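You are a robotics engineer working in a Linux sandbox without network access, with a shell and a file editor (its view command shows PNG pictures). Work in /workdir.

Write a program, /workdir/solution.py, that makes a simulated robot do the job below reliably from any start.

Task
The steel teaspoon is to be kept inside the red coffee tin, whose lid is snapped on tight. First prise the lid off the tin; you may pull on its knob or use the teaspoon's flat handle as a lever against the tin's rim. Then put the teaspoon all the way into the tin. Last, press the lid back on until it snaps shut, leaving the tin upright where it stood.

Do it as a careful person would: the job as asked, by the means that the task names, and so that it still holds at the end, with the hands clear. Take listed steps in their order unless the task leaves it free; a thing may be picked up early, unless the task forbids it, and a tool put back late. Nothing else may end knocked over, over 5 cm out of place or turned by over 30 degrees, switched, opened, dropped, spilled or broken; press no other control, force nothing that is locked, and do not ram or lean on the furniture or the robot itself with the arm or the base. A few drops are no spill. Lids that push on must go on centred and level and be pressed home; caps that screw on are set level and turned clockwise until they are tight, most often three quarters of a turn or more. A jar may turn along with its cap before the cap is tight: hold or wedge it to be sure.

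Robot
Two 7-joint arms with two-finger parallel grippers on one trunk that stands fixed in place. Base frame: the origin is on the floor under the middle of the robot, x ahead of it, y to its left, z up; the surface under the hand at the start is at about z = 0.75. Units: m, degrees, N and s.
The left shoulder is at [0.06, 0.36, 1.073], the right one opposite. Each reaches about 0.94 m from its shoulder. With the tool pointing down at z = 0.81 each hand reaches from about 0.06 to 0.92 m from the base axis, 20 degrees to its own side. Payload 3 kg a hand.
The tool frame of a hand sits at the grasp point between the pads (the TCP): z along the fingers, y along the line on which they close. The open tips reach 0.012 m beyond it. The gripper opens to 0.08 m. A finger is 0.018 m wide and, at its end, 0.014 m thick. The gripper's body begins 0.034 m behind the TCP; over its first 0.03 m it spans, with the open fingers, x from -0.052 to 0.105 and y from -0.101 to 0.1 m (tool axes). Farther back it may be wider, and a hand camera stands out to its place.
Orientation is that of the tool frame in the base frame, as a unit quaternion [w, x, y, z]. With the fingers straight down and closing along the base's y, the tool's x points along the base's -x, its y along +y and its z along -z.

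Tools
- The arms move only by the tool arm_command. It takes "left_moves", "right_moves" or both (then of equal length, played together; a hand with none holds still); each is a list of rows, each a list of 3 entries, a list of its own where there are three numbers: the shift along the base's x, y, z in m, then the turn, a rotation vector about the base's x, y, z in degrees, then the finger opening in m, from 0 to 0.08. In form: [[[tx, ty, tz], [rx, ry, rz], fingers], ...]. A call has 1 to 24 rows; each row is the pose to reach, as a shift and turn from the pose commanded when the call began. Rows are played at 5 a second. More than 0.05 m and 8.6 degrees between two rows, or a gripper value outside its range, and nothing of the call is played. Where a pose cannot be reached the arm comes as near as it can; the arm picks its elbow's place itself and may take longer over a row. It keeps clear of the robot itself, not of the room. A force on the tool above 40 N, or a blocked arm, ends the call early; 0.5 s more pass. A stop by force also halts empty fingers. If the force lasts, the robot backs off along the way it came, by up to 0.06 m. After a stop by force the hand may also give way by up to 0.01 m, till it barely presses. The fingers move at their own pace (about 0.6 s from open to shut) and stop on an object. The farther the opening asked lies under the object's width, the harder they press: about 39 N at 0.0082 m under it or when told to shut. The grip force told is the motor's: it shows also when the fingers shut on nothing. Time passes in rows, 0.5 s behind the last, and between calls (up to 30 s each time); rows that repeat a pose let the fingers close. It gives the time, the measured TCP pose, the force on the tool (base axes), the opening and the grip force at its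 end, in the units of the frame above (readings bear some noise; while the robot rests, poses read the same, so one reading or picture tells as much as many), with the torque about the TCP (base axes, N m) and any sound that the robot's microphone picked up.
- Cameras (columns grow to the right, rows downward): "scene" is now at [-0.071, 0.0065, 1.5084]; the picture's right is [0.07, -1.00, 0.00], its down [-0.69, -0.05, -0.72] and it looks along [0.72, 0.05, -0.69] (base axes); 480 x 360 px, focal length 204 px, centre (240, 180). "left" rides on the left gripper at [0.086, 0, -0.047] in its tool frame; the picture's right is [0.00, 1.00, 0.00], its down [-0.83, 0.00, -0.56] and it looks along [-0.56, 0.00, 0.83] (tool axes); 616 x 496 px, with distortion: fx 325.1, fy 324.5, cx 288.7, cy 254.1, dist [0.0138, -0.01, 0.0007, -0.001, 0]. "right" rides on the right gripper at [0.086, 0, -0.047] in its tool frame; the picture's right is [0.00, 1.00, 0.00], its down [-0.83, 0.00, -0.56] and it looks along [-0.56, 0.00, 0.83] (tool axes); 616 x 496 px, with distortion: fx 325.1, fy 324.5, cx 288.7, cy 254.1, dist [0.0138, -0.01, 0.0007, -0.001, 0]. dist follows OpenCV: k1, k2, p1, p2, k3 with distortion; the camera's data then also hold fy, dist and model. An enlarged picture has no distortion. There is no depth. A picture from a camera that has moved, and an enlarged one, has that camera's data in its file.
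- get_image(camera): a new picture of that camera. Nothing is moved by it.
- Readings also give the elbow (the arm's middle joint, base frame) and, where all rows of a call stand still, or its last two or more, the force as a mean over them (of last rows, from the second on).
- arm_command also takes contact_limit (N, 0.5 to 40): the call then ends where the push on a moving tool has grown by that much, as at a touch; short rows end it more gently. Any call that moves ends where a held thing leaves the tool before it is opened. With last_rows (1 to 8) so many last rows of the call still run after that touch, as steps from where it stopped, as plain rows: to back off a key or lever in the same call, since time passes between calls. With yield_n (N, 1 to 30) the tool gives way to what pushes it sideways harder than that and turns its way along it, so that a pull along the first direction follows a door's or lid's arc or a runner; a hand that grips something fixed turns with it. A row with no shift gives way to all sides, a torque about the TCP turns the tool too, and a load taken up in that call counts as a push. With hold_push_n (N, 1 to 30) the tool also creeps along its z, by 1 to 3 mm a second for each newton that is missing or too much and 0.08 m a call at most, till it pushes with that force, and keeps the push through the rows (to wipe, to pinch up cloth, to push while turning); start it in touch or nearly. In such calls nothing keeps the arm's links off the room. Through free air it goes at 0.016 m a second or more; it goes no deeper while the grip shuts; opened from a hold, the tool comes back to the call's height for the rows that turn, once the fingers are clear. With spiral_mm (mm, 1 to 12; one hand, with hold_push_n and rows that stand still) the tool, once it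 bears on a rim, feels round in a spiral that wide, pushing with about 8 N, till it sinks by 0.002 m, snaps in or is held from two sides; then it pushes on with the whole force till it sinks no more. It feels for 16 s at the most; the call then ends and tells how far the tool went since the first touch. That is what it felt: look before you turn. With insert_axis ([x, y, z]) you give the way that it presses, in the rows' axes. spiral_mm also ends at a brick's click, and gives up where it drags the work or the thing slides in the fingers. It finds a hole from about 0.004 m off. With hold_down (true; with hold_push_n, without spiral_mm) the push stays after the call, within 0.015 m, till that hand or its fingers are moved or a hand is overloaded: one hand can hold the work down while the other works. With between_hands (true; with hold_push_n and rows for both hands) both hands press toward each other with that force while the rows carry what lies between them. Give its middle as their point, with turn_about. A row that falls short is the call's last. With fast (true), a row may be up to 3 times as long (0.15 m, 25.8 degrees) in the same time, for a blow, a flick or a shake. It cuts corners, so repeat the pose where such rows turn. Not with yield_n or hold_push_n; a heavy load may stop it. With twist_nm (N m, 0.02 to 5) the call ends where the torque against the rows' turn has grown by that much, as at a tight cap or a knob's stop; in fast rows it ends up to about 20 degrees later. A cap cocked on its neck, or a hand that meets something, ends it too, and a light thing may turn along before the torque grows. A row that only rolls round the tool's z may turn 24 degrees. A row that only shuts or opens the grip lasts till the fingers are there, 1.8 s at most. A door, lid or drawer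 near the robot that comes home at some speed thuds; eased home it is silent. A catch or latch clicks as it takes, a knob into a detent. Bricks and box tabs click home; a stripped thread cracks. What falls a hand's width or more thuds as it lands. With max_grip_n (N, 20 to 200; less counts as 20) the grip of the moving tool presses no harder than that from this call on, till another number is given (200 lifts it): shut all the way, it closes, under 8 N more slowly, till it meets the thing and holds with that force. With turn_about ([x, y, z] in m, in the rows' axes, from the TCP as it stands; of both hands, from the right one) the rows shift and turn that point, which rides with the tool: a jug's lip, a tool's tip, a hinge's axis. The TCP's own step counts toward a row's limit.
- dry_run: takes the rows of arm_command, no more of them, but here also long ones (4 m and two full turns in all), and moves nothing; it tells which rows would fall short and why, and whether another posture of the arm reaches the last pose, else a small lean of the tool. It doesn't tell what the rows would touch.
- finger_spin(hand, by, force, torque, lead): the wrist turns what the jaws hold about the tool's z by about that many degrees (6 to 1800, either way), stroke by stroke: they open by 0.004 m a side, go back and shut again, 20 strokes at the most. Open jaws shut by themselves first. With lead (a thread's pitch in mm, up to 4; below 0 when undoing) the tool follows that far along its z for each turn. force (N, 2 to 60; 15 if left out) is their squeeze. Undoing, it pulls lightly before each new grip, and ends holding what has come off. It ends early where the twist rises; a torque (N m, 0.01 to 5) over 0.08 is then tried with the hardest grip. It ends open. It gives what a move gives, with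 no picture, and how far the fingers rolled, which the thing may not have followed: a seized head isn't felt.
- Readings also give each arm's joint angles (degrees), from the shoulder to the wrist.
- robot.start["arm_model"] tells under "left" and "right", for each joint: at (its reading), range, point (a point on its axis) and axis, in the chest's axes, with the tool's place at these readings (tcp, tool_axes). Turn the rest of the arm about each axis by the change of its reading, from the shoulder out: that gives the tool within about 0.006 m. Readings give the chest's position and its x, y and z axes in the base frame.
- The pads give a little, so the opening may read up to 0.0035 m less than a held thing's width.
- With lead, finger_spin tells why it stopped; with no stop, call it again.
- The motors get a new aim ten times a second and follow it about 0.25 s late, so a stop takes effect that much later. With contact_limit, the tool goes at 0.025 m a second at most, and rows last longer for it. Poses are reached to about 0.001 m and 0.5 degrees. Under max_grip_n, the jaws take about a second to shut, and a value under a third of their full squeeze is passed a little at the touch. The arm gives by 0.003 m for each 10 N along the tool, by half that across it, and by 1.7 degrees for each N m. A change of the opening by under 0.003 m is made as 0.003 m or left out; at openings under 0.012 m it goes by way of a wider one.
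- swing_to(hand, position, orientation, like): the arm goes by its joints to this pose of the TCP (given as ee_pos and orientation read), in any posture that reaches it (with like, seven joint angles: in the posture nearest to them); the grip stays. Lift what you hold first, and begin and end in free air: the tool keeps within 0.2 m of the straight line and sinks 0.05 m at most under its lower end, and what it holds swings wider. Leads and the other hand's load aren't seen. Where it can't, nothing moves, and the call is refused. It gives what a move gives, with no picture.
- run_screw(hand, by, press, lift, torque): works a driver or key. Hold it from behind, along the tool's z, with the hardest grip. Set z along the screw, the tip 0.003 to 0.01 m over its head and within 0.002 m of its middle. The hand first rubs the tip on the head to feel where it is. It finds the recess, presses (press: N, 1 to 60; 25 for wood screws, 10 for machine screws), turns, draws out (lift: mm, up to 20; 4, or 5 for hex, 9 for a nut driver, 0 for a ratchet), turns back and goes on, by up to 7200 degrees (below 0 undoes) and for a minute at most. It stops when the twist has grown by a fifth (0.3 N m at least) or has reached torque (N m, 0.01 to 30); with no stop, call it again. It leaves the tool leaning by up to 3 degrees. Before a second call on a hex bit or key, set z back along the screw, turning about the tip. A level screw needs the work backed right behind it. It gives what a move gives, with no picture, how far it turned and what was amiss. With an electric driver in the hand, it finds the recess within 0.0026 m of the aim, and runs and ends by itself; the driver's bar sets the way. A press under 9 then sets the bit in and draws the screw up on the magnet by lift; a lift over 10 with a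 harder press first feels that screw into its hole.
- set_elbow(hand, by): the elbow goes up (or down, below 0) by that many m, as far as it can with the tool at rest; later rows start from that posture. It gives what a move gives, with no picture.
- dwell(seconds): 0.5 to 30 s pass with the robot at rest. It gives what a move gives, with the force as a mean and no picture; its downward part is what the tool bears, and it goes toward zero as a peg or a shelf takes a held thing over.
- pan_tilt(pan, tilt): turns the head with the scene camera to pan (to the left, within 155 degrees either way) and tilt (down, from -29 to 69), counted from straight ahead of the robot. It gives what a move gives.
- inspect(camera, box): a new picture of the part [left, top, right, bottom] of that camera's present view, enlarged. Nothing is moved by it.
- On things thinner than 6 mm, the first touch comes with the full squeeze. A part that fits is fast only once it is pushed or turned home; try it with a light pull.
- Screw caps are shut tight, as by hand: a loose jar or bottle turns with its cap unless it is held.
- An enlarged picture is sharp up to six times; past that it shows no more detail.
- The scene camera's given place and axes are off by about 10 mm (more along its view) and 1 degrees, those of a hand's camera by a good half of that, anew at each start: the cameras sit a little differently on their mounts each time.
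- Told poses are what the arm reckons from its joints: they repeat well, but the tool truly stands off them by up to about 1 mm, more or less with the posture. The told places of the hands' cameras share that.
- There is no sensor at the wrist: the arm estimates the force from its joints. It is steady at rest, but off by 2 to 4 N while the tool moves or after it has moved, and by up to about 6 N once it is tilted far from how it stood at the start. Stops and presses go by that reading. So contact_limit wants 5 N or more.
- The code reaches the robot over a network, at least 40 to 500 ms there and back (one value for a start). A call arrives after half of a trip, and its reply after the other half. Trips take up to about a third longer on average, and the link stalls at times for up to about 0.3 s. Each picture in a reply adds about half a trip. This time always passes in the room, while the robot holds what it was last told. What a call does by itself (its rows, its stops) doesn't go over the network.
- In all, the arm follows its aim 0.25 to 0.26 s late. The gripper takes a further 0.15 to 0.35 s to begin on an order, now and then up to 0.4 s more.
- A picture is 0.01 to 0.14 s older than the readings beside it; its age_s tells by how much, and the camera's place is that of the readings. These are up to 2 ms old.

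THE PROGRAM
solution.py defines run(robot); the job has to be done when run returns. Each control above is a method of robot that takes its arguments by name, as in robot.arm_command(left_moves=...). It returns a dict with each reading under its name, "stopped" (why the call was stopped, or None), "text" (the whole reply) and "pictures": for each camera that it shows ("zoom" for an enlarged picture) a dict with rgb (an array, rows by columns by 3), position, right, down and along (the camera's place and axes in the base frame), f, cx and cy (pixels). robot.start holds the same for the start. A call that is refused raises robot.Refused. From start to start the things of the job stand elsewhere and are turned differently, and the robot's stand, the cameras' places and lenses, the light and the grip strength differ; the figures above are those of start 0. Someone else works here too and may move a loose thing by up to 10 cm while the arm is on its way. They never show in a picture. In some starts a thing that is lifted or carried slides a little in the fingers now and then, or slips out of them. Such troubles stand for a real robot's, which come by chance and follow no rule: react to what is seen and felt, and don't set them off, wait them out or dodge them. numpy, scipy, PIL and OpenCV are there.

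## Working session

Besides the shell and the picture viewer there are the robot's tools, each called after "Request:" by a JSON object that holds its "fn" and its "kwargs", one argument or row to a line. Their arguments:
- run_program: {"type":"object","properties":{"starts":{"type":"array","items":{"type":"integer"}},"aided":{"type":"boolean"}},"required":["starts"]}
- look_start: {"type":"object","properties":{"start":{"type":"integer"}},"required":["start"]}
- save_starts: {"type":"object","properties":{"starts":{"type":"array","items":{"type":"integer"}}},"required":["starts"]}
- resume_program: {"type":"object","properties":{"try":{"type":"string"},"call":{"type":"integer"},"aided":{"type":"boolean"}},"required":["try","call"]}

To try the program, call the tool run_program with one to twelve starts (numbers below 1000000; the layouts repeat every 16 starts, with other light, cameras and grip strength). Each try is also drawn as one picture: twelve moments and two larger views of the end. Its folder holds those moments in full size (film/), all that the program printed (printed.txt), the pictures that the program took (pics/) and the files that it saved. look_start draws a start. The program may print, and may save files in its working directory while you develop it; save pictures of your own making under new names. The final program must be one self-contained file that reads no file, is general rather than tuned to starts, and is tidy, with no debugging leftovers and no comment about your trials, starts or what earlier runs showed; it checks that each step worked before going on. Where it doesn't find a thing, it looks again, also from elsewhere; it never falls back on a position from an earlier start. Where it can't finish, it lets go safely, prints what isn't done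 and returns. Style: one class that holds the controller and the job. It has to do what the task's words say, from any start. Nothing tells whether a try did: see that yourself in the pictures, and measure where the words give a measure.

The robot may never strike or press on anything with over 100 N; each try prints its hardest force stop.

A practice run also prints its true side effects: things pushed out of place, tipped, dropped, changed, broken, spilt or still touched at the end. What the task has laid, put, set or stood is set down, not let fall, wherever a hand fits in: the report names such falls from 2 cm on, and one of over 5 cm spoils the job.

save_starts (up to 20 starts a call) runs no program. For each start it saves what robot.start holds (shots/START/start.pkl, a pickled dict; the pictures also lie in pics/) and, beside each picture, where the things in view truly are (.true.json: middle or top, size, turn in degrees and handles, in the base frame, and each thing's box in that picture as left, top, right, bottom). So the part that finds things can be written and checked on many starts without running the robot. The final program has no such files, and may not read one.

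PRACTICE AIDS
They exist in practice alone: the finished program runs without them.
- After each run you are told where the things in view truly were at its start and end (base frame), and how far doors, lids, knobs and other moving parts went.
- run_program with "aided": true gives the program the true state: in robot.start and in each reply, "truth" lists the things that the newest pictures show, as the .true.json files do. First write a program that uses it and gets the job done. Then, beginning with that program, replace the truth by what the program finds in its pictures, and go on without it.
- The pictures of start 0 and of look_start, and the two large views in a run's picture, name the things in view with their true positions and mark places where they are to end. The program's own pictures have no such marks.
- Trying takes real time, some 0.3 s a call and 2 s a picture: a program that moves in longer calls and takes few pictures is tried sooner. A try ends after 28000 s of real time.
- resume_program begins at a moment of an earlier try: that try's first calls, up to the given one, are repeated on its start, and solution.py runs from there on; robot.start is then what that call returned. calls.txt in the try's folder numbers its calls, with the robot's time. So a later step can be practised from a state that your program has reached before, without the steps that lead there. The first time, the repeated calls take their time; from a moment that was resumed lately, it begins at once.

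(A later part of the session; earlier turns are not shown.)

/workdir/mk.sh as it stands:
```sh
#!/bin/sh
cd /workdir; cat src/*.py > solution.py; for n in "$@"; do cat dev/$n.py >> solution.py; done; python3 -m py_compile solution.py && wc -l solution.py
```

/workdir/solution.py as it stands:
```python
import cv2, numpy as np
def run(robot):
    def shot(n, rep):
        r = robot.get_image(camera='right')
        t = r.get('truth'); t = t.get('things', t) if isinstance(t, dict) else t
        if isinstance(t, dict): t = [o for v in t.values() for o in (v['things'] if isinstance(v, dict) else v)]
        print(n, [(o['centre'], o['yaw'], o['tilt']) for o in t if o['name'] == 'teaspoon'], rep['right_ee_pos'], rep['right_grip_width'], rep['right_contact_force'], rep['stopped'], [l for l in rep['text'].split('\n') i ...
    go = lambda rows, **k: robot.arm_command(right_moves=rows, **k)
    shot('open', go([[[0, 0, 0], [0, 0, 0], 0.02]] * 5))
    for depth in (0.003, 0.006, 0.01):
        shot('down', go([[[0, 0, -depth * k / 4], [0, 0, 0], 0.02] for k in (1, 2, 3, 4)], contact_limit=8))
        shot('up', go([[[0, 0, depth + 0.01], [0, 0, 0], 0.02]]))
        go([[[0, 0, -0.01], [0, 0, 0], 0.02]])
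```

```bash
cd /workdir && cat src/c_vision.py src/d_find.py
```

```text
    # ------------------------------------------------------------------ cameras

    def develop(self, hand, picture):
        """Bundle a hand camera's picture with the hand's pose and three maps that compare it with the table.

        red is 0 on the table and over 0.15 on the tin; warm is 1 on the table and low on steel and on red.
        """
        r, g, b = cv2.GaussianBlur(picture["rgb"].astype(np.float32), (0, 0), 0.8).transpose(2, 0, 1)
        red = (r - 2 * g + np.minimum(r, b)) / (r + g + b + 15)
        warm = (r - b) / (r + b + 10)
        light = np.maximum(np.maximum(r, g), b)
        table_red, table_warm, table_light = self.table_colour.setdefault(
            hand, [np.median(values[100:350]) for values in (red, warm, light)])
        red -= table_red
        return SimpleNamespace(
            hand=hand, tool=self.pose(hand), width=self.width(hand),
            red=red, warm=warm / table_warm * (1 - 5 * (red - 0.05).clip(0, 0.2)), light=light / table_light,
            position=np.array(picture["position"]),
            axes=np.column_stack([picture["right"], picture["down"], picture["along"]]),
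            focal=np.array([picture["f"], picture.get("fy", picture["f"])]),
            centre=np.array([picture["cx"], picture["cy"]]) - 0.5,
            dist=np.array(picture.get("dist", np.zeros(5))))

    def camera(self, shot):
        """The camera's place and axes, corrected for how it sits on its mount."""
        mount = self.mount[shot.hand]
        return shot.position + shot.axes @ mount[:3], shot.axes @ turn(mount[3:])

    def project(self, shot, points):
        place, axes = self.camera(shot)
        seen = (points - place) @ axes
        x, y = np.moveaxis(seen[..., :2] / np.maximum(seen[..., 2:], 0.005), -1, 0)
        k1, k2, p1, p2, k3 = shot.dist
        square = np.minimum(x * x + y * y, 2.5)
        radial = 1 + square * (k1 + square * (k2 + square * k3))
        return shot.centre + shot.focal * np.stack([
            x * radial + 2 * p1 * x * y + p2 * (square + 2 * x * x),
            y * radial + 2 * p2 * x * y + p1 * (square + 2 * y * y)], -1)

    def point_under(self, shot, pixel, z):
        """The point at height z that this pixel shows; also for many pixels."""
        place, axes = self.camera(shot)
        ray = (pixel - shot.centre) / shot.focal @ axes[:, :2].T + axes[:, 2]
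        return place + ray * (z - place[2]) / np.minimum(ray[..., 2:], -1e-3)

    def polygon(self, shot, points):
        return cv2.convexHull(self.project(shot, points).clip(-5000, 5000).astype(np.float32))

    @staticmethod
    def fingers(shot, points):
        return shot.tool[0] + on_fingers(points, shot.width) @ shot.tool[1].T

    def survey(self, shot):
        """Blank out the fingers, and remember where the picture shows bare table or floor."""
        for finger in self.fingers(shot, FINGER_HULL):
            cover = np.zeros(shot.red.shape, np.uint8)
            cv2.fillConvexPoly(cover, self.polygon(shot, finger).astype(np.int32), 1)
            shot.red[cover > 0] = shot.warm[cover > 0] = np.nan
        ahead = self.point_under(shot, np.dstack(np.indices(shot.red.shape)[::-1]), TABLE)[..., 0]
        floor = (ahead < TABLE_EDGE) & (shot.light < 0.7) & np.isfinite(shot.red)
        table = (abs(shot.red) < 0.06) & (abs(shot.warm - 1) < 0.28) & (shot.light > 0.45)
        bare = cv2.morphologyEx((table | floor).astype(np.uint8), cv2.MORPH_CLOSE, np.ones((7, 7)))
        shot.bare = cv2.erode(bare, np.ones((5, 5)))
        self.views.append(SimpleNamespace(**{**vars(shot), "red": None, "warm": None, "light": None}))
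        return shot

    def photograph(self, hand):
        return self.develop(hand, self.call("get_image", camera=hand)["pictures"][hand])

    def look(self, hand):
        return self.survey(self.photograph(hand))

    def is_clear(self, points):
        """Whether no unknown thing is at these points: some picture has shown bare table through all but one."""
        for _, centre, radius, _ in self.obstacles():
            points = points[apart(points, centre) > radius + 0.025]
        for view in self.views:
            if len(points) > 1:
                points = points[sample(view.bare, self.project(view, points)) == 0]
        return len(points) <= 1

    # ------------------------------------------------------------------ fitting shapes to edges

    def finger_edges(self, shot):
        """Points on the fingers' edges, with normals in the picture that point to the lighter side."""
        finger, mirrored = self.fingers(shot, FINGER_EDGES)
        ends = np.concatenate([finger, mirrored[:, ::-1]])
        points = np.linspace(ends[:, 0], ends[:, 1], 5, axis=1)
        normals = unit(np.gradient(self.project(shot, points), axis=1)[..., ::-1] * [1, -1])
        return points.reshape(-1, 3), normals.reshape(-1, 2)

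    def silhouette(self, shot, points):
        """Evenly spread points on a convex part's outline, with outward normals in the picture."""
        pixels = self.project(shot, points)
        corners = cv2.convexHull(pixels.astype(np.float32), returnPoints=False).ravel()
        corners = np.append(corners, corners[0])
        way = np.append(0, np.linalg.norm(np.diff(pixels[corners], axis=0), axis=1).cumsum())
        stops = np.linspace(0, way[-1], int(np.clip(way[-1] / 5, 16, 240)), endpoint=False)
        points = np.column_stack([np.interp(stops, way, column) for column in points[corners].T])
        pixels = self.project(shot, points)
        return points, unit((np.roll(pixels, -1, 0) - np.roll(pixels, 1, 0))[:, ::-1] * [1, -1] + 1e-9)

    def parts(self, shot, tin, lid):
        """Surface points of the parts that this picture can show, by name."""
        parts = {}
        if tin is not None:
            parts.update(tin=lathe("tin", tin), mouth=lathe("mouth", tin))
        if lid is not None:
            parts["lid"] = lathe("lid", *lid)
            if (self.camera(shot)[0] - lid[0]) @ lid[1] > KNOB_TOP:
                parts["knob"] = lathe("knob", *lid)
        return parts

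    def outlines(self, shot, tin, lid):
        """Yield each part's border between red and not red, with normals that point out of the red."""
        parts = self.parts(shot, tin, lid)
        polygons = {name: self.polygon(shot, points) for name, points in parts.items()}
        for name, points in parts.items():
            points, normals = self.silhouette(shot, points)
            pixels = self.project(shot, points)
            parent = {"mouth": "tin", "knob": "lid"}.get(name)
            keep = depth_in(polygons[parent], pixels) > 3 if parent else np.full(len(points), True)
            if name == "knob":
                keep &= (points - lid[0]) @ lid[1] > PROFILES["knob"][1][1] - 0.0005
            else:
                for other in polygons.keys() - {name, parent} - ({"mouth"} if name == "lid" else set()):
                    keep &= depth_in(polygons[other], pixels) < -3
            yield name, points[keep], normals[keep] * (-1 if parent else 1)

    def edge_gaps(self, shot, name, points, normals, reach):
        """Pixels along each normal to the sharpest edge within reach; NaN where there is none."""
        steps = np.arange(-reach - 1, reach + 1.1, 0.25)
        pixels = self.project(shot, points)[:, None] + steps[:, None] * normals[:, None]
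        values = sample(shot.light, pixels) * -0.4 if name == "fingers" else sample(shot.red, pixels)
        fall = np.nan_to_num(values[:, :-8] - values[:, 8:])
        best = fall.argmax(1)
        found = (fall.max(1) > 0.04) & (best > 0) & (best < fall.shape[1] - 1)
        return np.where(found, steps[4:-4][best], np.nan)

    def fit(self, shots, tin=None, lid=None, reaches=(12, 8, 5, 3, 3, 2),
            tin_play=0.0, lid_play=0.0, lid_tilt=0.0, mount=False):
        """Move the tin, the lid and the camera's mount, each by about its play, onto the pictured edges.

        While the tin is shut its lid moves along with it. Returns the tin and the lid.
        """
        hand = shots[0].hand
        play = np.repeat([tin_play, 0, lid_play, lid_tilt, 0.008 * mount, 0.6 * mount], [2, 1, 3, 3, 3, 3])
        moved = np.append(np.zeros(9), self.mount[hand])
        for reach in reaches:
            rows, gaps = [], []
            for shot in shots:
                place, axes = self.camera(shot)
                fingers = [("fingers", *self.finger_edges(shot))] if mount else []
                for name, points, normals in [*self.outlines(shot, tin, lid), *fingers]:
                    nudged = self.project(shot, points[:, None] + 1e-5 * np.eye(3))
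                    slope = np.einsum("nij,nj->ni", nudged - self.project(shot, points)[:, None], normals) / 1e-5
                    row = np.zeros((len(points), 15))
                    row[:, :3] = slope * (name in ("tin", "mouth") or (self.shut and name != "fingers"))
                    if name in ("lid", "knob"):
                        row[:, 3:9] = np.hstack([slope, np.radians(np.cross(points - lid[0], slope))])
                    row[:, 9:] = -np.hstack([slope @ axes, np.radians(np.cross(points - place, slope) @ axes)])
                    rows.append(row * play)
                    gaps.append(self.edge_gaps(shot, name, points, normals, reach))
            rows, gaps = np.vstack(rows), np.concatenate(gaps)
            rows, gaps = rows[np.isfinite(gaps)], gaps[np.isfinite(gaps)]
            step = np.zeros(15)
            for _ in range(6):
                weights = 0.3 / (1 + ((gaps - rows @ step) / (0.3 * reach)) ** 2)
                step = np.linalg.solve((rows.T * weights) @ rows + np.eye(15),
                                       (rows.T * weights) @ gaps - moved / np.maximum(play, 1e-9) * (play > 0))
            step *= play
            moved += step
            self.mount[hand] = moved[9:].copy()
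            if tin is not None:
                tin = tin + step[:3]
            if lid is not None:
                lid = lid[0] + self.shut * step[:3] + step[3:6], turn(step[6:9]) @ lid[1]
        return tin, lid

    def calibrate(self, shots):
        """Find how a hand's camera sits on its mount, from where its pictures show the fingers."""
        shifts = np.array(list(product(range(-15, 16), repeat=3))) * [0.001, 0.001, 0.002]
        contrast = np.zeros(len(shifts))
        for shot in shots:
            points = self.fingers(shot, np.stack([PAD_SPOTS, PAD_BORDERS]))
            pixels = self.project(shot, points - (shifts @ shot.axes.T)[:, None, None, None])
            pad, border = np.moveaxis(sample(np.log(shot.light + 0.1), pixels), 2, 0)
            black = np.log(np.percentile(shot.light, 1) + 0.1)
            contrast += np.nan_to_num((border - pad).clip(0, 0.6) - 0.7 * (pad - black).clip(0.3, 1), nan=-0.3).mean((1, 2))
        self.mount[shots[0].hand] = np.append(shifts[contrast.argmax()], np.zeros(3))
        self.fit(shots, reaches=(7, 5, 4, 3, 3, 2.5), mount=True)

    # ------------------------------------------------------------------ spotting things in one picture

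    def likeness(self, shot, names, tin, lid):
        """How well the picture's red agrees with the named parts standing there: 1 at best."""
        polygons = {part: (self.polygon(shot, points) / 2).round().astype(np.int32)
                    for part, points in self.parts(shot, tin, lid).items()}
        red = shot.red[::2, ::2]
        labels = np.zeros(red.shape, np.uint8)  # 1 around the parts, 2 on them, 3 on the knob
        area = min(cv2.contourArea(polygons[name]) for name in names)
        cv2.polylines(labels, [polygons[name] for name in names], True, 1, int(np.clip(np.sqrt(area) / 4, 4, 30)))
        for part, polygon in polygons.items():
            cv2.fillConvexPoly(labels, polygon, 2 if part in names else 3 * (part == "knob" and "lid" in names))
        chosen = (labels > 0) & np.isfinite(red)
        counts = np.bincount(labels[chosen], minlength=4)
        redness = ((red[chosen] - 0.05) / 0.1).clip(0, 1)
        _, around, body, knob = np.bincount(labels[chosen], redness, 4) / counts.clip(1)
        if counts[2] < (0.4 if "lid" in names else 0.04) * area or counts[1] < 30:
            return 0.0
        return body - around - max(knob - 0.5, 0)

    def red_patches(self, shot, known=()):
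        """Middles of the picture's sizeable red patches outside the known parts, the largest first."""
        mask = (shot.red > 0.14).astype(np.uint8)
        for points in known:
            cv2.fillConvexPoly(mask, self.polygon(shot, points).astype(np.int32), 0)
        mask = cv2.morphologyEx(mask, cv2.MORPH_OPEN, np.ones((7, 7)))
        _, _, stats, middles = cv2.connectedComponentsWithStats(mask)
        order = [i for i in np.argsort(-stats[:, cv2.CC_STAT_AREA]) if i and stats[i, cv2.CC_STAT_AREA] > 300]
        return [middles[i] for i in order if in_work_area(self.point_under(shot, middles[i], TABLE + 0.03))][:4]

    def spot_tin(self, shot):
        """The tin's foot, or None."""
        def lid_on(tin):
            return (tin + SEAT * UP, UP) if self.shut else self.lid

        def likeness(tin):
            return self.likeness(shot, ["tin", "lid"] if self.shut else ["tin"], tin, lid_on(tin))

        def fitted(tin):
            return self.fit([shot], tin, lid_on(tin), tin_play=0.05)[0]

        if self.tin is not None and likeness(tin := fitted(self.tin)) > 0.8:
            self.note("tin still", tin, likeness(tin))
            return tin
        known = [] if self.shut else [lid_points(self.lid)]
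        guesses = [at_height(self.point_under(shot, pixel, TABLE + height), TABLE) + shift
                   for pixel in self.red_patches(shot, known) for height in (0.04, 0.08, 0.12)
                   for shift in (0 * X, *0.02 * bearing(np.arange(0, 360, 60)))]
        guesses = sorted(guesses, key=likeness)[-3:] + [self.tin] * (self.tin is not None)
        best = max(map(fitted, guesses), key=likeness, default=None)
        self.note("tin", best, best is not None and likeness(best))
        return best if best is not None and likeness(best) > 0.65 else None

    def spot_lid(self, shot):
        """The lid's place and axis, or None: lying on the table any way up or, seen from above, on the tin."""
        def likeness(lid):
            return self.likeness(shot, ["lid"], self.tin, lid)

        def plausibility(lid):
            afloat = abs(lid_points(lid)[:, 2].min() - TABLE) * (apart(lid[0], self.tin) > TIN_RADIUS)
            return likeness(lid) - 5 * afloat

        guesses = [self.lid]
        patches = self.red_patches(shot, [lathe("tin", self.tin)])
        for tilt, ways in ((0, 1), (45, 8), (90, 12), (150, 8), (180, 1)):
            axes = [turn(tilt * way) @ UP for way in bearing(np.arange(ways) * 360 / ways)]
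            height = TABLE - lid_points((0 * X, axes[0]))[:, 2].min() + 0.011 * axes[0][2]
            lying = [(self.point_under(shot, pixel, height) - 0.011 * axis, axis) for pixel in patches for axis in axes]
            guesses += sorted(lying, key=likeness)[-2:]
        if apart(shot.position, self.tin) < TIN_RADIUS:
            shifts = product(np.arange(-0.048, 0.05, 0.008), repeat=2)
            guesses += sorted(((self.tin + [x, y, TIN_HEIGHT], UP) for x, y in shifts), key=likeness)[-2:]
        best = max((self.fit([shot], self.tin, lid, lid_play=0.01, lid_tilt=10)[1] for lid in guesses), key=plausibility)
        self.note("lid", best, plausibility(best))
        return best if plausibility(best) > 0.6 else None

    def spoon_sections(self, shot, spoons):
        """The picture's warmth at five points across each section of these lying spoons.

        A spoon is a row of x, y, yaw and side (-1 if it lies upside down). The outer two points lie
        beside the spoon, and the last two sections beyond its ends.
        """
        along, half, height = SPOON.T
        across = np.column_stack([-half - 0.005, -0.6 * half, 0 * half, 0.6 * half, half + 0.005])
        local = np.stack(np.broadcast_arrays(along[:, None], across, height[:, None]), -1)
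        ends = [[(sign * (SPOON_END + 0.005), y, z) for y in (-0.009, -0.002, 0, 0.002, 0.009)]
                for sign, z in ((-1, height[0]), (1, height[-1]))]
        x, y, yaw, side = spoons.T
        frames = np.stack([bearing(yaw), bearing(yaw + 90), np.outer(side, UP)], 1)
        points = (np.concatenate([local, ends]) - SPOON_MID * UP) @ frames[:, None]
        middles = np.column_stack([x, y, np.full(len(x), TABLE + SPOON_MID)])
        return sample(shot.warm, self.project(shot, points + middles[:, None, None]))

    def spoon_likeness(self, shot, spoons):
        """How clearly each of these spoons stands out from the table: 1 at best."""
        warm = self.spoon_sections(shot, spoons)
        table = np.minimum(warm[..., :1], warm[..., 4:])
        contrast = ((table - warm[..., 1:4]) / (0.55 * np.maximum(table, 0.5))).clip(0, 1).mean(-1)
        handle, bowl, beyond = (np.nansum(part, 1) / np.isfinite(part).sum(1).clip(0.6 * part.shape[1])
                                for part in np.split(contrast, SPOON_PARTS, 1))
        return np.sqrt(handle * bowl) - 0.15 * beyond - 0.03 * (spoons[:, 3] < 0)

    def spoon_lies_still(self, shot):
        """Whether little table shows where the spoon's handle and bowl were, give or take a few mm."""
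        middle, bowl = self.spoon
        xs, ys = middle[:2, None] + np.linspace(-0.003, 0.003, 5)
        warm = self.spoon_sections(shot, np.array(list(product(xs, ys, [heading(bowl)], (1, -1)))))
        bare = [(part > 0.75).sum((1, 2)) / np.isfinite(part).sum((1, 2)).clip(6)
                for part in np.split(warm[..., 1:4], SPOON_PARTS, 1)[:2]]
        self.note("still", np.max(bare, 0).min())
        return np.max(bare, 0).min() < 0.55

    def spoon_bowls(self, shot):
        """Places on the table where the picture shows a blot of about the size of the spoon's bowl."""
        grid = np.array(list(product(*(np.arange(*span, 0.004) for span in WORK_AREA.T), [TABLE + SPOON_MID])))
        grid = grid[apart(grid, shot.position) < 2.5 * (shot.position[2] - TABLE)]  # not at a grazing angle
        ring = bearing(np.arange(0, 360, 45))
        inside, around = (sample(shot.warm, self.project(shot, grid[:, None] + size * ring)) for size in (0.007, 0.028))
        blot = np.nan_to_num(np.sort(np.nan_to_num(around))[:, 3:4] - inside).clip(0, 0.6).mean(1)
        bowls = []
        for i in np.argsort(-blot)[:1500]:
            if blot[i] > 0.15 and len(bowls) < 60 and all(apart(grid[i], bowl) > 0.011 for bowl in bowls):
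                bowls.append(grid[i])
        return bowls

    def spot_spoon(self, shot):
        """The lying spoon's middle and the direction of its bowl, or None."""
        def best_of(spoons):
            scores = self.spoon_likeness(shot, spoons)
            return scores.max(), spoons[scores.argmax()]

        def refined(spoon):
            for size in (4, 3, 2, 2, 1, 1, 1, 0.5, 0.5):
                score, spoon = best_of(spoon + size * moves)
            return score, spoon

        moves = np.array(list(product((0, -0.001, 0.001), (0, -0.001, 0.001), (0, -1, 1), [0])))
        yaws = np.arange(-180, 180, 2.0)
        fan = np.column_stack([-0.047 * bearing(yaws)[:, :2], yaws, 0 * yaws])
        guesses = [best_of(fan + [x, y, 0, side]) for x, y, _ in self.spoon_bowls(shot) for side in (1, -1)]
        finalists = [refined(spoon) for _, spoon in sorted(guesses, key=itemgetter(0))[-10:]]
        score, spoon = max(finalists, key=itemgetter(0), default=(0, None))
        self.note("spoon", score, spoon)
        if score < 0.75:
            return None
        middle, bowl, ring = at_height(spoon, TABLE), bearing(spoon[2]), bearing(np.arange(0, 360, 45))
        outline = middle + SPOON_MID * UP + np.vstack([-0.066 * bowl + 0.012 * ring, 0.05 * bowl + 0.026 * ring])
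        cv2.fillConvexPoly(shot.bare, self.polygon(shot, outline).astype(np.int32), 1)  # too low to be in the way
        return middle, bowl

    def spoon_shows_in_tin(self, shot):
        """Whether a narrow dark shape lies across the tin's light bottom."""
        spots = np.array(list(product(np.arange(-0.04, 0.04, 0.001), np.arange(-0.04, 0.04, 0.001), [0.002])))
        around = cv2.morphologyEx(shot.light, cv2.MORPH_CLOSE, cv2.getStructuringElement(cv2.MORPH_ELLIPSE, (25, 25)))
        pixels = self.project(shot, self.tin + spots[apart(spots, 0) < 0.04])
        self.note("in tin", np.mean(sample(shot.light, pixels) < 0.7 * sample(around, pixels)))
        return np.mean(sample(shot.light, pixels) < 0.7 * sample(around, pixels)) > 0.025
```

```bash
cd /workdir && ./mk.sh wrap && cat dev/wrap.py && cat dev/log.sh && ls runs | tail -5
```

```text
1220 solution.py


# ---- development wrapper
import builtins, pickle, traceback, time as _time
np.set_printoptions(precision=4, suppress=True, linewidth=170)
_log = open('log.txt', 'w')
def _say(*a): builtins.print(*a, file=_log, flush=True)
class Dev(TinJob):
    def __init__(s, robot):
        s.truth = {}; s.n = 0; s.calls = 0; s.depth = 0; s.take(robot.start); super().__init__(robot)
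    def take(s, rep):
        t = rep.get('truth')
        if t:
            if isinstance(t, dict): t = t.get('things', t)
            if isinstance(t, dict): t = [o for v in t.values() for o in (v['things'] if isinstance(v, dict) else v)]
            for o in t: s.truth[o['name']] = o
    def note(s, *w): _say('   ' * s.depth + '  .', *[np.round(x, 4) if isinstance(x, (float, np.floating)) else x for x in w])
    def call(s, tool, **kw):
        s.calls += 1
        try: rep = super().call(tool, **kw)
        except RuntimeError:
            s.note(f'#{s.calls}', s.reading.get('stopped')); raise
        s.take(rep)
        extra = [l for l in rep['text'].split('\n') if l.startswith(('heard', 'stopped')) and 'None' not in l or 'out of reach' in l]
        if extra: s.note(f'#{s.calls}', ' | '.join(extra)[:150])
        return rep
    def develop(s, hand, pic):
        sh = super().develop(hand, pic); s.n += 1
        cv2.imwrite(f's{s.n:03d}.png', pic['rgb'][..., ::-1])
        pickle.dump(dict(cam=hand, pic={k: v for k, v in pic.items() if k != 'rgb'}, read={k: v for k, v in s.reading.items() if k not in ('pictures', 'arm_model')}, truth=dict(s.truth),
                         state={k: getattr(s, k) for k in ('mount', 'table_colour', 'tin', 'lid', 'spoon', 'shut')}), open(f's{s.n:03d}.pkl', 'wb'))
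        T = ' '.join(f"{n[-3:]}{o['centre']}/{o['yaw']:.0f}/{o['tilt']}" for n, o in s.truth.items() if n in ('red coffee tin', 'coffee tin lid', 'teaspoon'))
        s.note(f'shot {s.n} {hand} #{s.calls}', s.pose(hand)[0], T)
        return sh
def _trace(name):
    def f(s, *a, **k):
        _say('   ' * s.depth + f"{name} t={s.reading['clock']:.0f} #{s.calls}", *[x for x in a if isinstance(x, (str, float, int))]); s.depth += 1
        try: return getattr(TinJob, name)(s, *a, **k)
        except RuntimeError as e:
            if not getattr(e, 'told', 0): e.told = 1; s.note('!!!', e, *[(h, s.pose(h)[0], s.width(h)) for h in SIDE])
            raise
        finally:
            s.depth -= 1
            if name == 'grip': s.note('width', s.width(a[0]))
    setattr(Dev, name, f)
for _n in 'prepare open_tin stow_spoon close_tin withdraw search approach set_down take_lid turn_lid_over seat_lid press_lid take_spoon pass_spoon lower_spoon grip'.split(): _trace(_n)
def run(robot):
    job = Dev(robot); t = _time.process_time()
    try: job.run()
    except SystemExit: pass
    except Exception: builtins.print(traceback.format_exc()); _say(traceback.format_exc())
    builtins.print(f"t={job.reading['clock']:.0f} calls={job.calls} shots={job.n} cpu={_time.process_time() - t:.0f}")
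#!/bin/sh
# log.sh RUN FROM-PATTERN [lines]
sed -n "/$2/,\$p" /workdir/runs/$1/log.txt | sed -E 's/tin\[[^]]*\]\/-?[0-9]+\/0 //; s/the force on the tool changed.*/touch/; s/; the commanded.*//; s/array//g' | cut -c1-190 | head -${3:-100}
025_start38
026_start38
027_start16
028_start16
029_start16
```

Request:
{"fn": "run_program", "kwargs": {
  "starts": [32,37,16,39,40,41,42,43,44,45,46,47],
  "aided": true
}}

```text
start 32: the program ran to its end; ended at 149 s after 88 calls; force stops 0; side effects: none; picture: runs/030_start32/film.png
truly, at the start (base frame, m): red coffee tin middle [0.844, -0.033, 0.817], turned -160.0 degrees; teaspoon middle [0.803, 0.192, 0.757], turned 145.0 degrees; coffee tin lid middle [0.844, -0.033, 0.893], turned -160.0 degrees
truly, at the end (base frame, m): red coffee tin middle [0.844, -0.033, 0.817], turned -160.0 degrees; teaspoon middle [0.837, -0.041, 0.814], turned 41.0 degrees
truly, parts that move: gas knob turns from 0 (shut) to 120 (open) degrees: 0 at the start, 0 to 0 on the way, 0 at the end; igniter button slides from 0 (shut) to 4 (open) mm: -0 at the start, -0 to -0 on the way, -0 at the end
The spoon is in the shut tin.
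t=149 calls=88 shots=22 cpu=6

start 37: the program ran to its end; ended at 525 s after 308 calls; force stops 0; side effects: teaspoon on the floor; picture: runs/030_start37/film.png
truly, at the start (base frame, m): red coffee tin middle [0.857, -0.034, 0.817], turned -65.0 degrees; teaspoon middle [0.558, 0.044, 0.757], turned -100.0 degrees
truly, at the end (base frame, m): red coffee tin middle [0.857, -0.034, 0.817], turned -65.0 degrees; teaspoon middle [0.254, -0.373, 0.007], turned 74.0 degrees
truly, parts that move: gas knob turns from 0 (shut) to 120 (open) degrees: 0 at the start, 0 to 0 on the way, 0 at the end; igniter button slides from 0 (shut) to 4 (open) mm: -0 at the start, -0 to -0 on the way, -0 at the end
Mishap: the spoon is not where it was.
Mishap: the spoon slipped out of the left hand.
Mishap: the spoon is nowhere to be seen.
Mishap: the spoon is nowhere to be seen.
Mishap: the spoon is nowhere to be seen.
Mishap: the spoon is nowhere to be seen.
Mishap: the spoon is nowhere to be seen.
Mishap: the spoon is nowhere to be seen.
Mishap: the spoon is nowhere to be seen.
Mishap: the spoon is nowhere to be seen.
Not done: the spoon is not in the tin, and the lid is off.
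t=525 calls=308 shots=113 cpu=45

start 16: the program ran to its end; ended at 267 s after 145 calls; force stops 0; side effects: none; picture: runs/030_start16/film.png
truly, at the start (base frame, m): red coffee tin middle [0.844, -0.033, 0.817], turned -160.0 degrees; teaspoon middle [0.803, 0.192, 0.757], turned 145.0 degrees
truly, at the end (base frame, m): red coffee tin middle [0.844, -0.033, 0.817], turned -160.0 degrees; teaspoon middle [0.847, -0.037, 0.806], turned 40.0 degrees
truly, parts that move: gas knob turns from 0 (shut) to 120 (open) degrees: 0 at the start, 0 to 0 on the way, 0 at the end; igniter button slides from 0 (shut) to 4 (open) mm: -0 at the start, -0 to -0 on the way, -0 at the end
Mishap: the spoon slipped out of the left hand.
Mishap: the spoon slipped out of the right hand.
The spoon is in the shut tin.
t=267 calls=145 shots=35 cpu=12

start 39: the program ran to its end; ended at 190 s after 119 calls; force stops 0; side effects: none; picture: runs/030_start39/film.png
truly, at the start (base frame, m): red coffee tin middle [0.674, -0.112, 0.817], turned -147.0 degrees; teaspoon middle [0.652, 0.106, 0.757], turned 109.0 degrees; coffee tin lid middle [0.674, -0.112, 0.893], turned -147.0 degrees
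truly, at the end (base frame, m): red coffee tin middle [0.674, -0.112, 0.817], turned -147.0 degrees; teaspoon middle [0.672, -0.109, 0.806], turned 37.0 degrees; coffee tin lid middle [0.674, -0.112, 0.892], turned -129.0 degrees
truly, parts that move: igniter button slides from 0 (shut) to 4 (open) mm: -0 at the start, -0 to -0 on the way, -0 at the end
Mishap: the spoon slipped out of the left hand.
Mishap: the spoon is not where it was.
The spoon is in the shut tin.
t=190 calls=119 shots=32 cpu=10

start 40: the program ran to its end; ended at 158 s after 89 calls; force stops 0; side effects: none; picture: runs/030_start40/film.png
truly, at the start (base frame, m): red coffee tin middle [0.795, -0.126, 0.817], turned 171.0 degrees; teaspoon middle [0.759, 0.201, 0.757], turned -53.0 degrees; coffee tin lid middle [0.795, -0.126, 0.893], turned 171.0 degrees
truly, at the end (base frame, m): red coffee tin middle [0.795, -0.126, 0.817], turned 171.0 degrees; teaspoon middle [0.787, -0.128, 0.81], turned 17.0 degrees
truly, parts that move: gas knob turns from 0 (shut) to 120 (open) degrees: 0 at the start, 0 to 0 on the way, 0 at the end; igniter button slides from 0 (shut) to 4 (open) mm: -0 at the start, -0 to -0 on the way, -0 at the end
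The spoon is in the shut tin.
t=158 calls=89 shots=22 cpu=6

start 41: the program ran to its end; ended at 177 s after 89 calls; force stops 0; side effects: none; picture: runs/030_start41/film.png
truly, at the start (base frame, m): red coffee tin middle [0.84, -0.155, 0.817], turned -179.0 degrees; teaspoon middle [0.625, 0.001, 0.757], turned -134.0 degrees; mug middle [0.85, 0.3, 0.797], turned -160.0 degrees
truly, at the end (base frame, m): red coffee tin middle [0.84, -0.155, 0.817], turned -179.0 degrees; teaspoon middle [0.83, -0.158, 0.815], turned 25.0 degrees
truly, parts that move: gas knob turns from 0 (shut) to 120 (open) degrees: 0 at the start, 0 to 0 on the way, 0 at the end; igniter button slides from 0 (shut) to 4 (open) mm: -0 at the start, -0 to -0 on the way, -0 at the end
The spoon is in the shut tin.
t=177 calls=89 shots=22 cpu=6

start 42: the program ran to its end; ended at 200 s after 91 calls; force stops 0; side effects: none; picture: runs/030_start42/film.png
truly, at the start (base frame, m): red coffee tin middle [0.819, -0.147, 0.817], turned 33.0 degrees; teaspoon middle [0.56, 0.041, 0.757], turned -43.0 degrees; coffee tin lid middle [0.819, -0.147, 0.893], turned 33.0 degrees
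truly, at the end (base frame, m): red coffee tin middle [0.82, -0.147, 0.817], turned 32.0 degrees; teaspoon middle [0.821, -0.149, 0.806], turned 30.0 degrees
truly, parts that move: gas knob turns from 0 (shut) to 120 (open) degrees: 0 at the start, 0 to 0 on the way, 0 at the end; igniter button slides from 0 (shut) to 4 (open) mm: -0 at the start, -0 to -0 on the way, -0 at the end
The spoon is in the shut tin.
t=200 calls=91 shots=23 cpu=6

start 43: the program ran to its end; ended at 192 s after 106 calls; force stops 0; side effects: none; picture: runs/030_start43/film.png
truly, at the start (base frame, m): red coffee tin middle [0.697, -0.052, 0.817], turned -151.0 degrees; teaspoon middle [0.508, 0.042, 0.757], turned 123.0 degrees; coffee tin lid middle [0.697, -0.052, 0.893], turned -151.0 degrees; mug middle [0.8, 0.35, 0.797], turned -160.0 degrees
truly, at the end (base frame, m): red coffee tin middle [0.697, -0.052, 0.817], turned -151.0 degrees; teaspoon middle [0.699, -0.054, 0.806], turned 46.0 degrees; coffee tin lid middle [0.697, -0.052, 0.893], turned -137.0 degrees
truly, parts that move: gas knob turns from 0 (shut) to 120 (open) degrees: 0 at the start, 0 to 0 on the way, 0 at the end; igniter button slides from 0 (shut) to 4 (open) mm: -0 at the start, -0 to -0 on the way, -0 at the end
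Mishap: the spoon is not where it was.
The spoon is in the shut tin.
t=192 calls=106 shots=28 cpu=9

start 44: the program ran to its end; ended at 404 s after 198 calls; force stops 0; side effects: none; picture: runs/030_start44/film.png
truly, at the start (base frame, m): red coffee tin middle [0.634, -0.173, 0.817], turned 24.0 degrees; teaspoon middle [0.559, 0.148, 0.757], turned -34.0 degrees; coffee tin lid middle [0.634, -0.173, 0.893], turned 24.0 degrees
truly, at the end (base frame, m): red coffee tin middle [0.634, -0.173, 0.817], turned 24.0 degrees; teaspoon middle [0.623, -0.171, 0.815], turned 6.0 degrees; coffee tin lid middle [0.634, -0.173, 0.893], turned 54.0 degrees
truly, parts that move: igniter button slides from 0 (shut) to 4 (open) mm: -0 at the start, -0 to -0 on the way, -0 at the end; gas knob turns from 0 (shut) to 120 (open) degrees: 0 at the start, 0 to 0 on the way, 0 at the end
Mishap: the spoon slipped out of the left hand.
Mishap: the spoon slipped out of the right hand.
Mishap: no hand gets at the spoon.
Mishap: the spoon slipped out of the left hand.
The spoon is in the shut tin.
t=404 calls=198 shots=48 cpu=19

start 45: the program ran to its end; ended at 320 s after 178 calls; force stops 0; side effects: coffee tin was pushed out of place; picture: runs/030_start45/film.png
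truly, at the start (base frame, m): red coffee tin middle [0.755, -0.028, 0.817], turned 74.0 degrees; teaspoon middle [0.633, 0.073, 0.757], turned -91.0 degrees; coffee tin lid middle [0.755, -0.028, 0.893], turned 74.0 degrees; mug middle [0.8, 0.35, 0.797], turned -160.0 degrees
truly, at the end (base frame, m): red coffee tin middle [0.875, -0.11, 0.817], turned 82.0 degrees; teaspoon middle [0.868, -0.115, 0.814], turned 33.0 degrees
truly, parts that move: gas knob turns from 0 (shut) to 120 (open) degrees: 0 at the start, 0 to 0 on the way, 0 at the end; igniter button slides from 0 (shut) to 4 (open) mm: -0 at the start, -0 to -0 on the way, -0 at the end
Mishap: the spoon slipped out of the right hand.
Mishap: the spoon slipped out of the left hand.
Mishap: the lid slipped out of the right hand.
The spoon is in the shut tin.
t=320 calls=178 shots=42 cpu=14

start 46: the program ran to its end; ended at 153 s after 88 calls; force stops 0; side effects: none; picture: runs/030_start46/film.png
truly, at the start (base frame, m): red coffee tin middle [0.758, -0.005, 0.817], turned 66.0 degrees; teaspoon middle [0.698, 0.17, 0.757], turned 142.0 degrees; coffee tin lid middle [0.758, -0.005, 0.893], turned 66.0 degrees
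truly, at the end (base frame, m): red coffee tin middle [0.758, -0.005, 0.817], turned 67.0 degrees; teaspoon middle [0.751, -0.013, 0.815], turned 38.0 degrees
truly, parts that move: gas knob turns from 0 (shut) to 120 (open) degrees: 0 at the start, 0 to 0 on the way, 0 at the end
The spoon is in the shut tin.
t=153 calls=88 shots=22 cpu=6

start 47: the program ran to its end; ended at 207 s after 120 calls; force stops 0; side effects: none; picture: runs/030_start47/film.png
truly, at the start (base frame, m): red coffee tin middle [0.639, -0.115, 0.817], turned 154.0 degrees; teaspoon middle [0.513, 0.065, 0.757], turned 96.0 degrees; coffee tin lid middle [0.639, -0.115, 0.893], turned 154.0 degrees
truly, at the end (base frame, m): red coffee tin middle [0.639, -0.115, 0.817], turned 154.0 degrees; teaspoon middle [0.633, -0.118, 0.81], turned 23.0 degrees; coffee tin lid middle [0.639, -0.115, 0.893], turned -90.0 degrees
truly, parts that move: igniter button slides from 0 (shut) to 4 (open) mm: -0 at the start, -0 to -0 on the way, -0 at the end
Mishap: the spoon slipped out of the left hand.
Mishap: the lid slipped out of the right hand.
The spoon is in the shut tin.
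t=207 calls=120 shots=32 cpu=9
```

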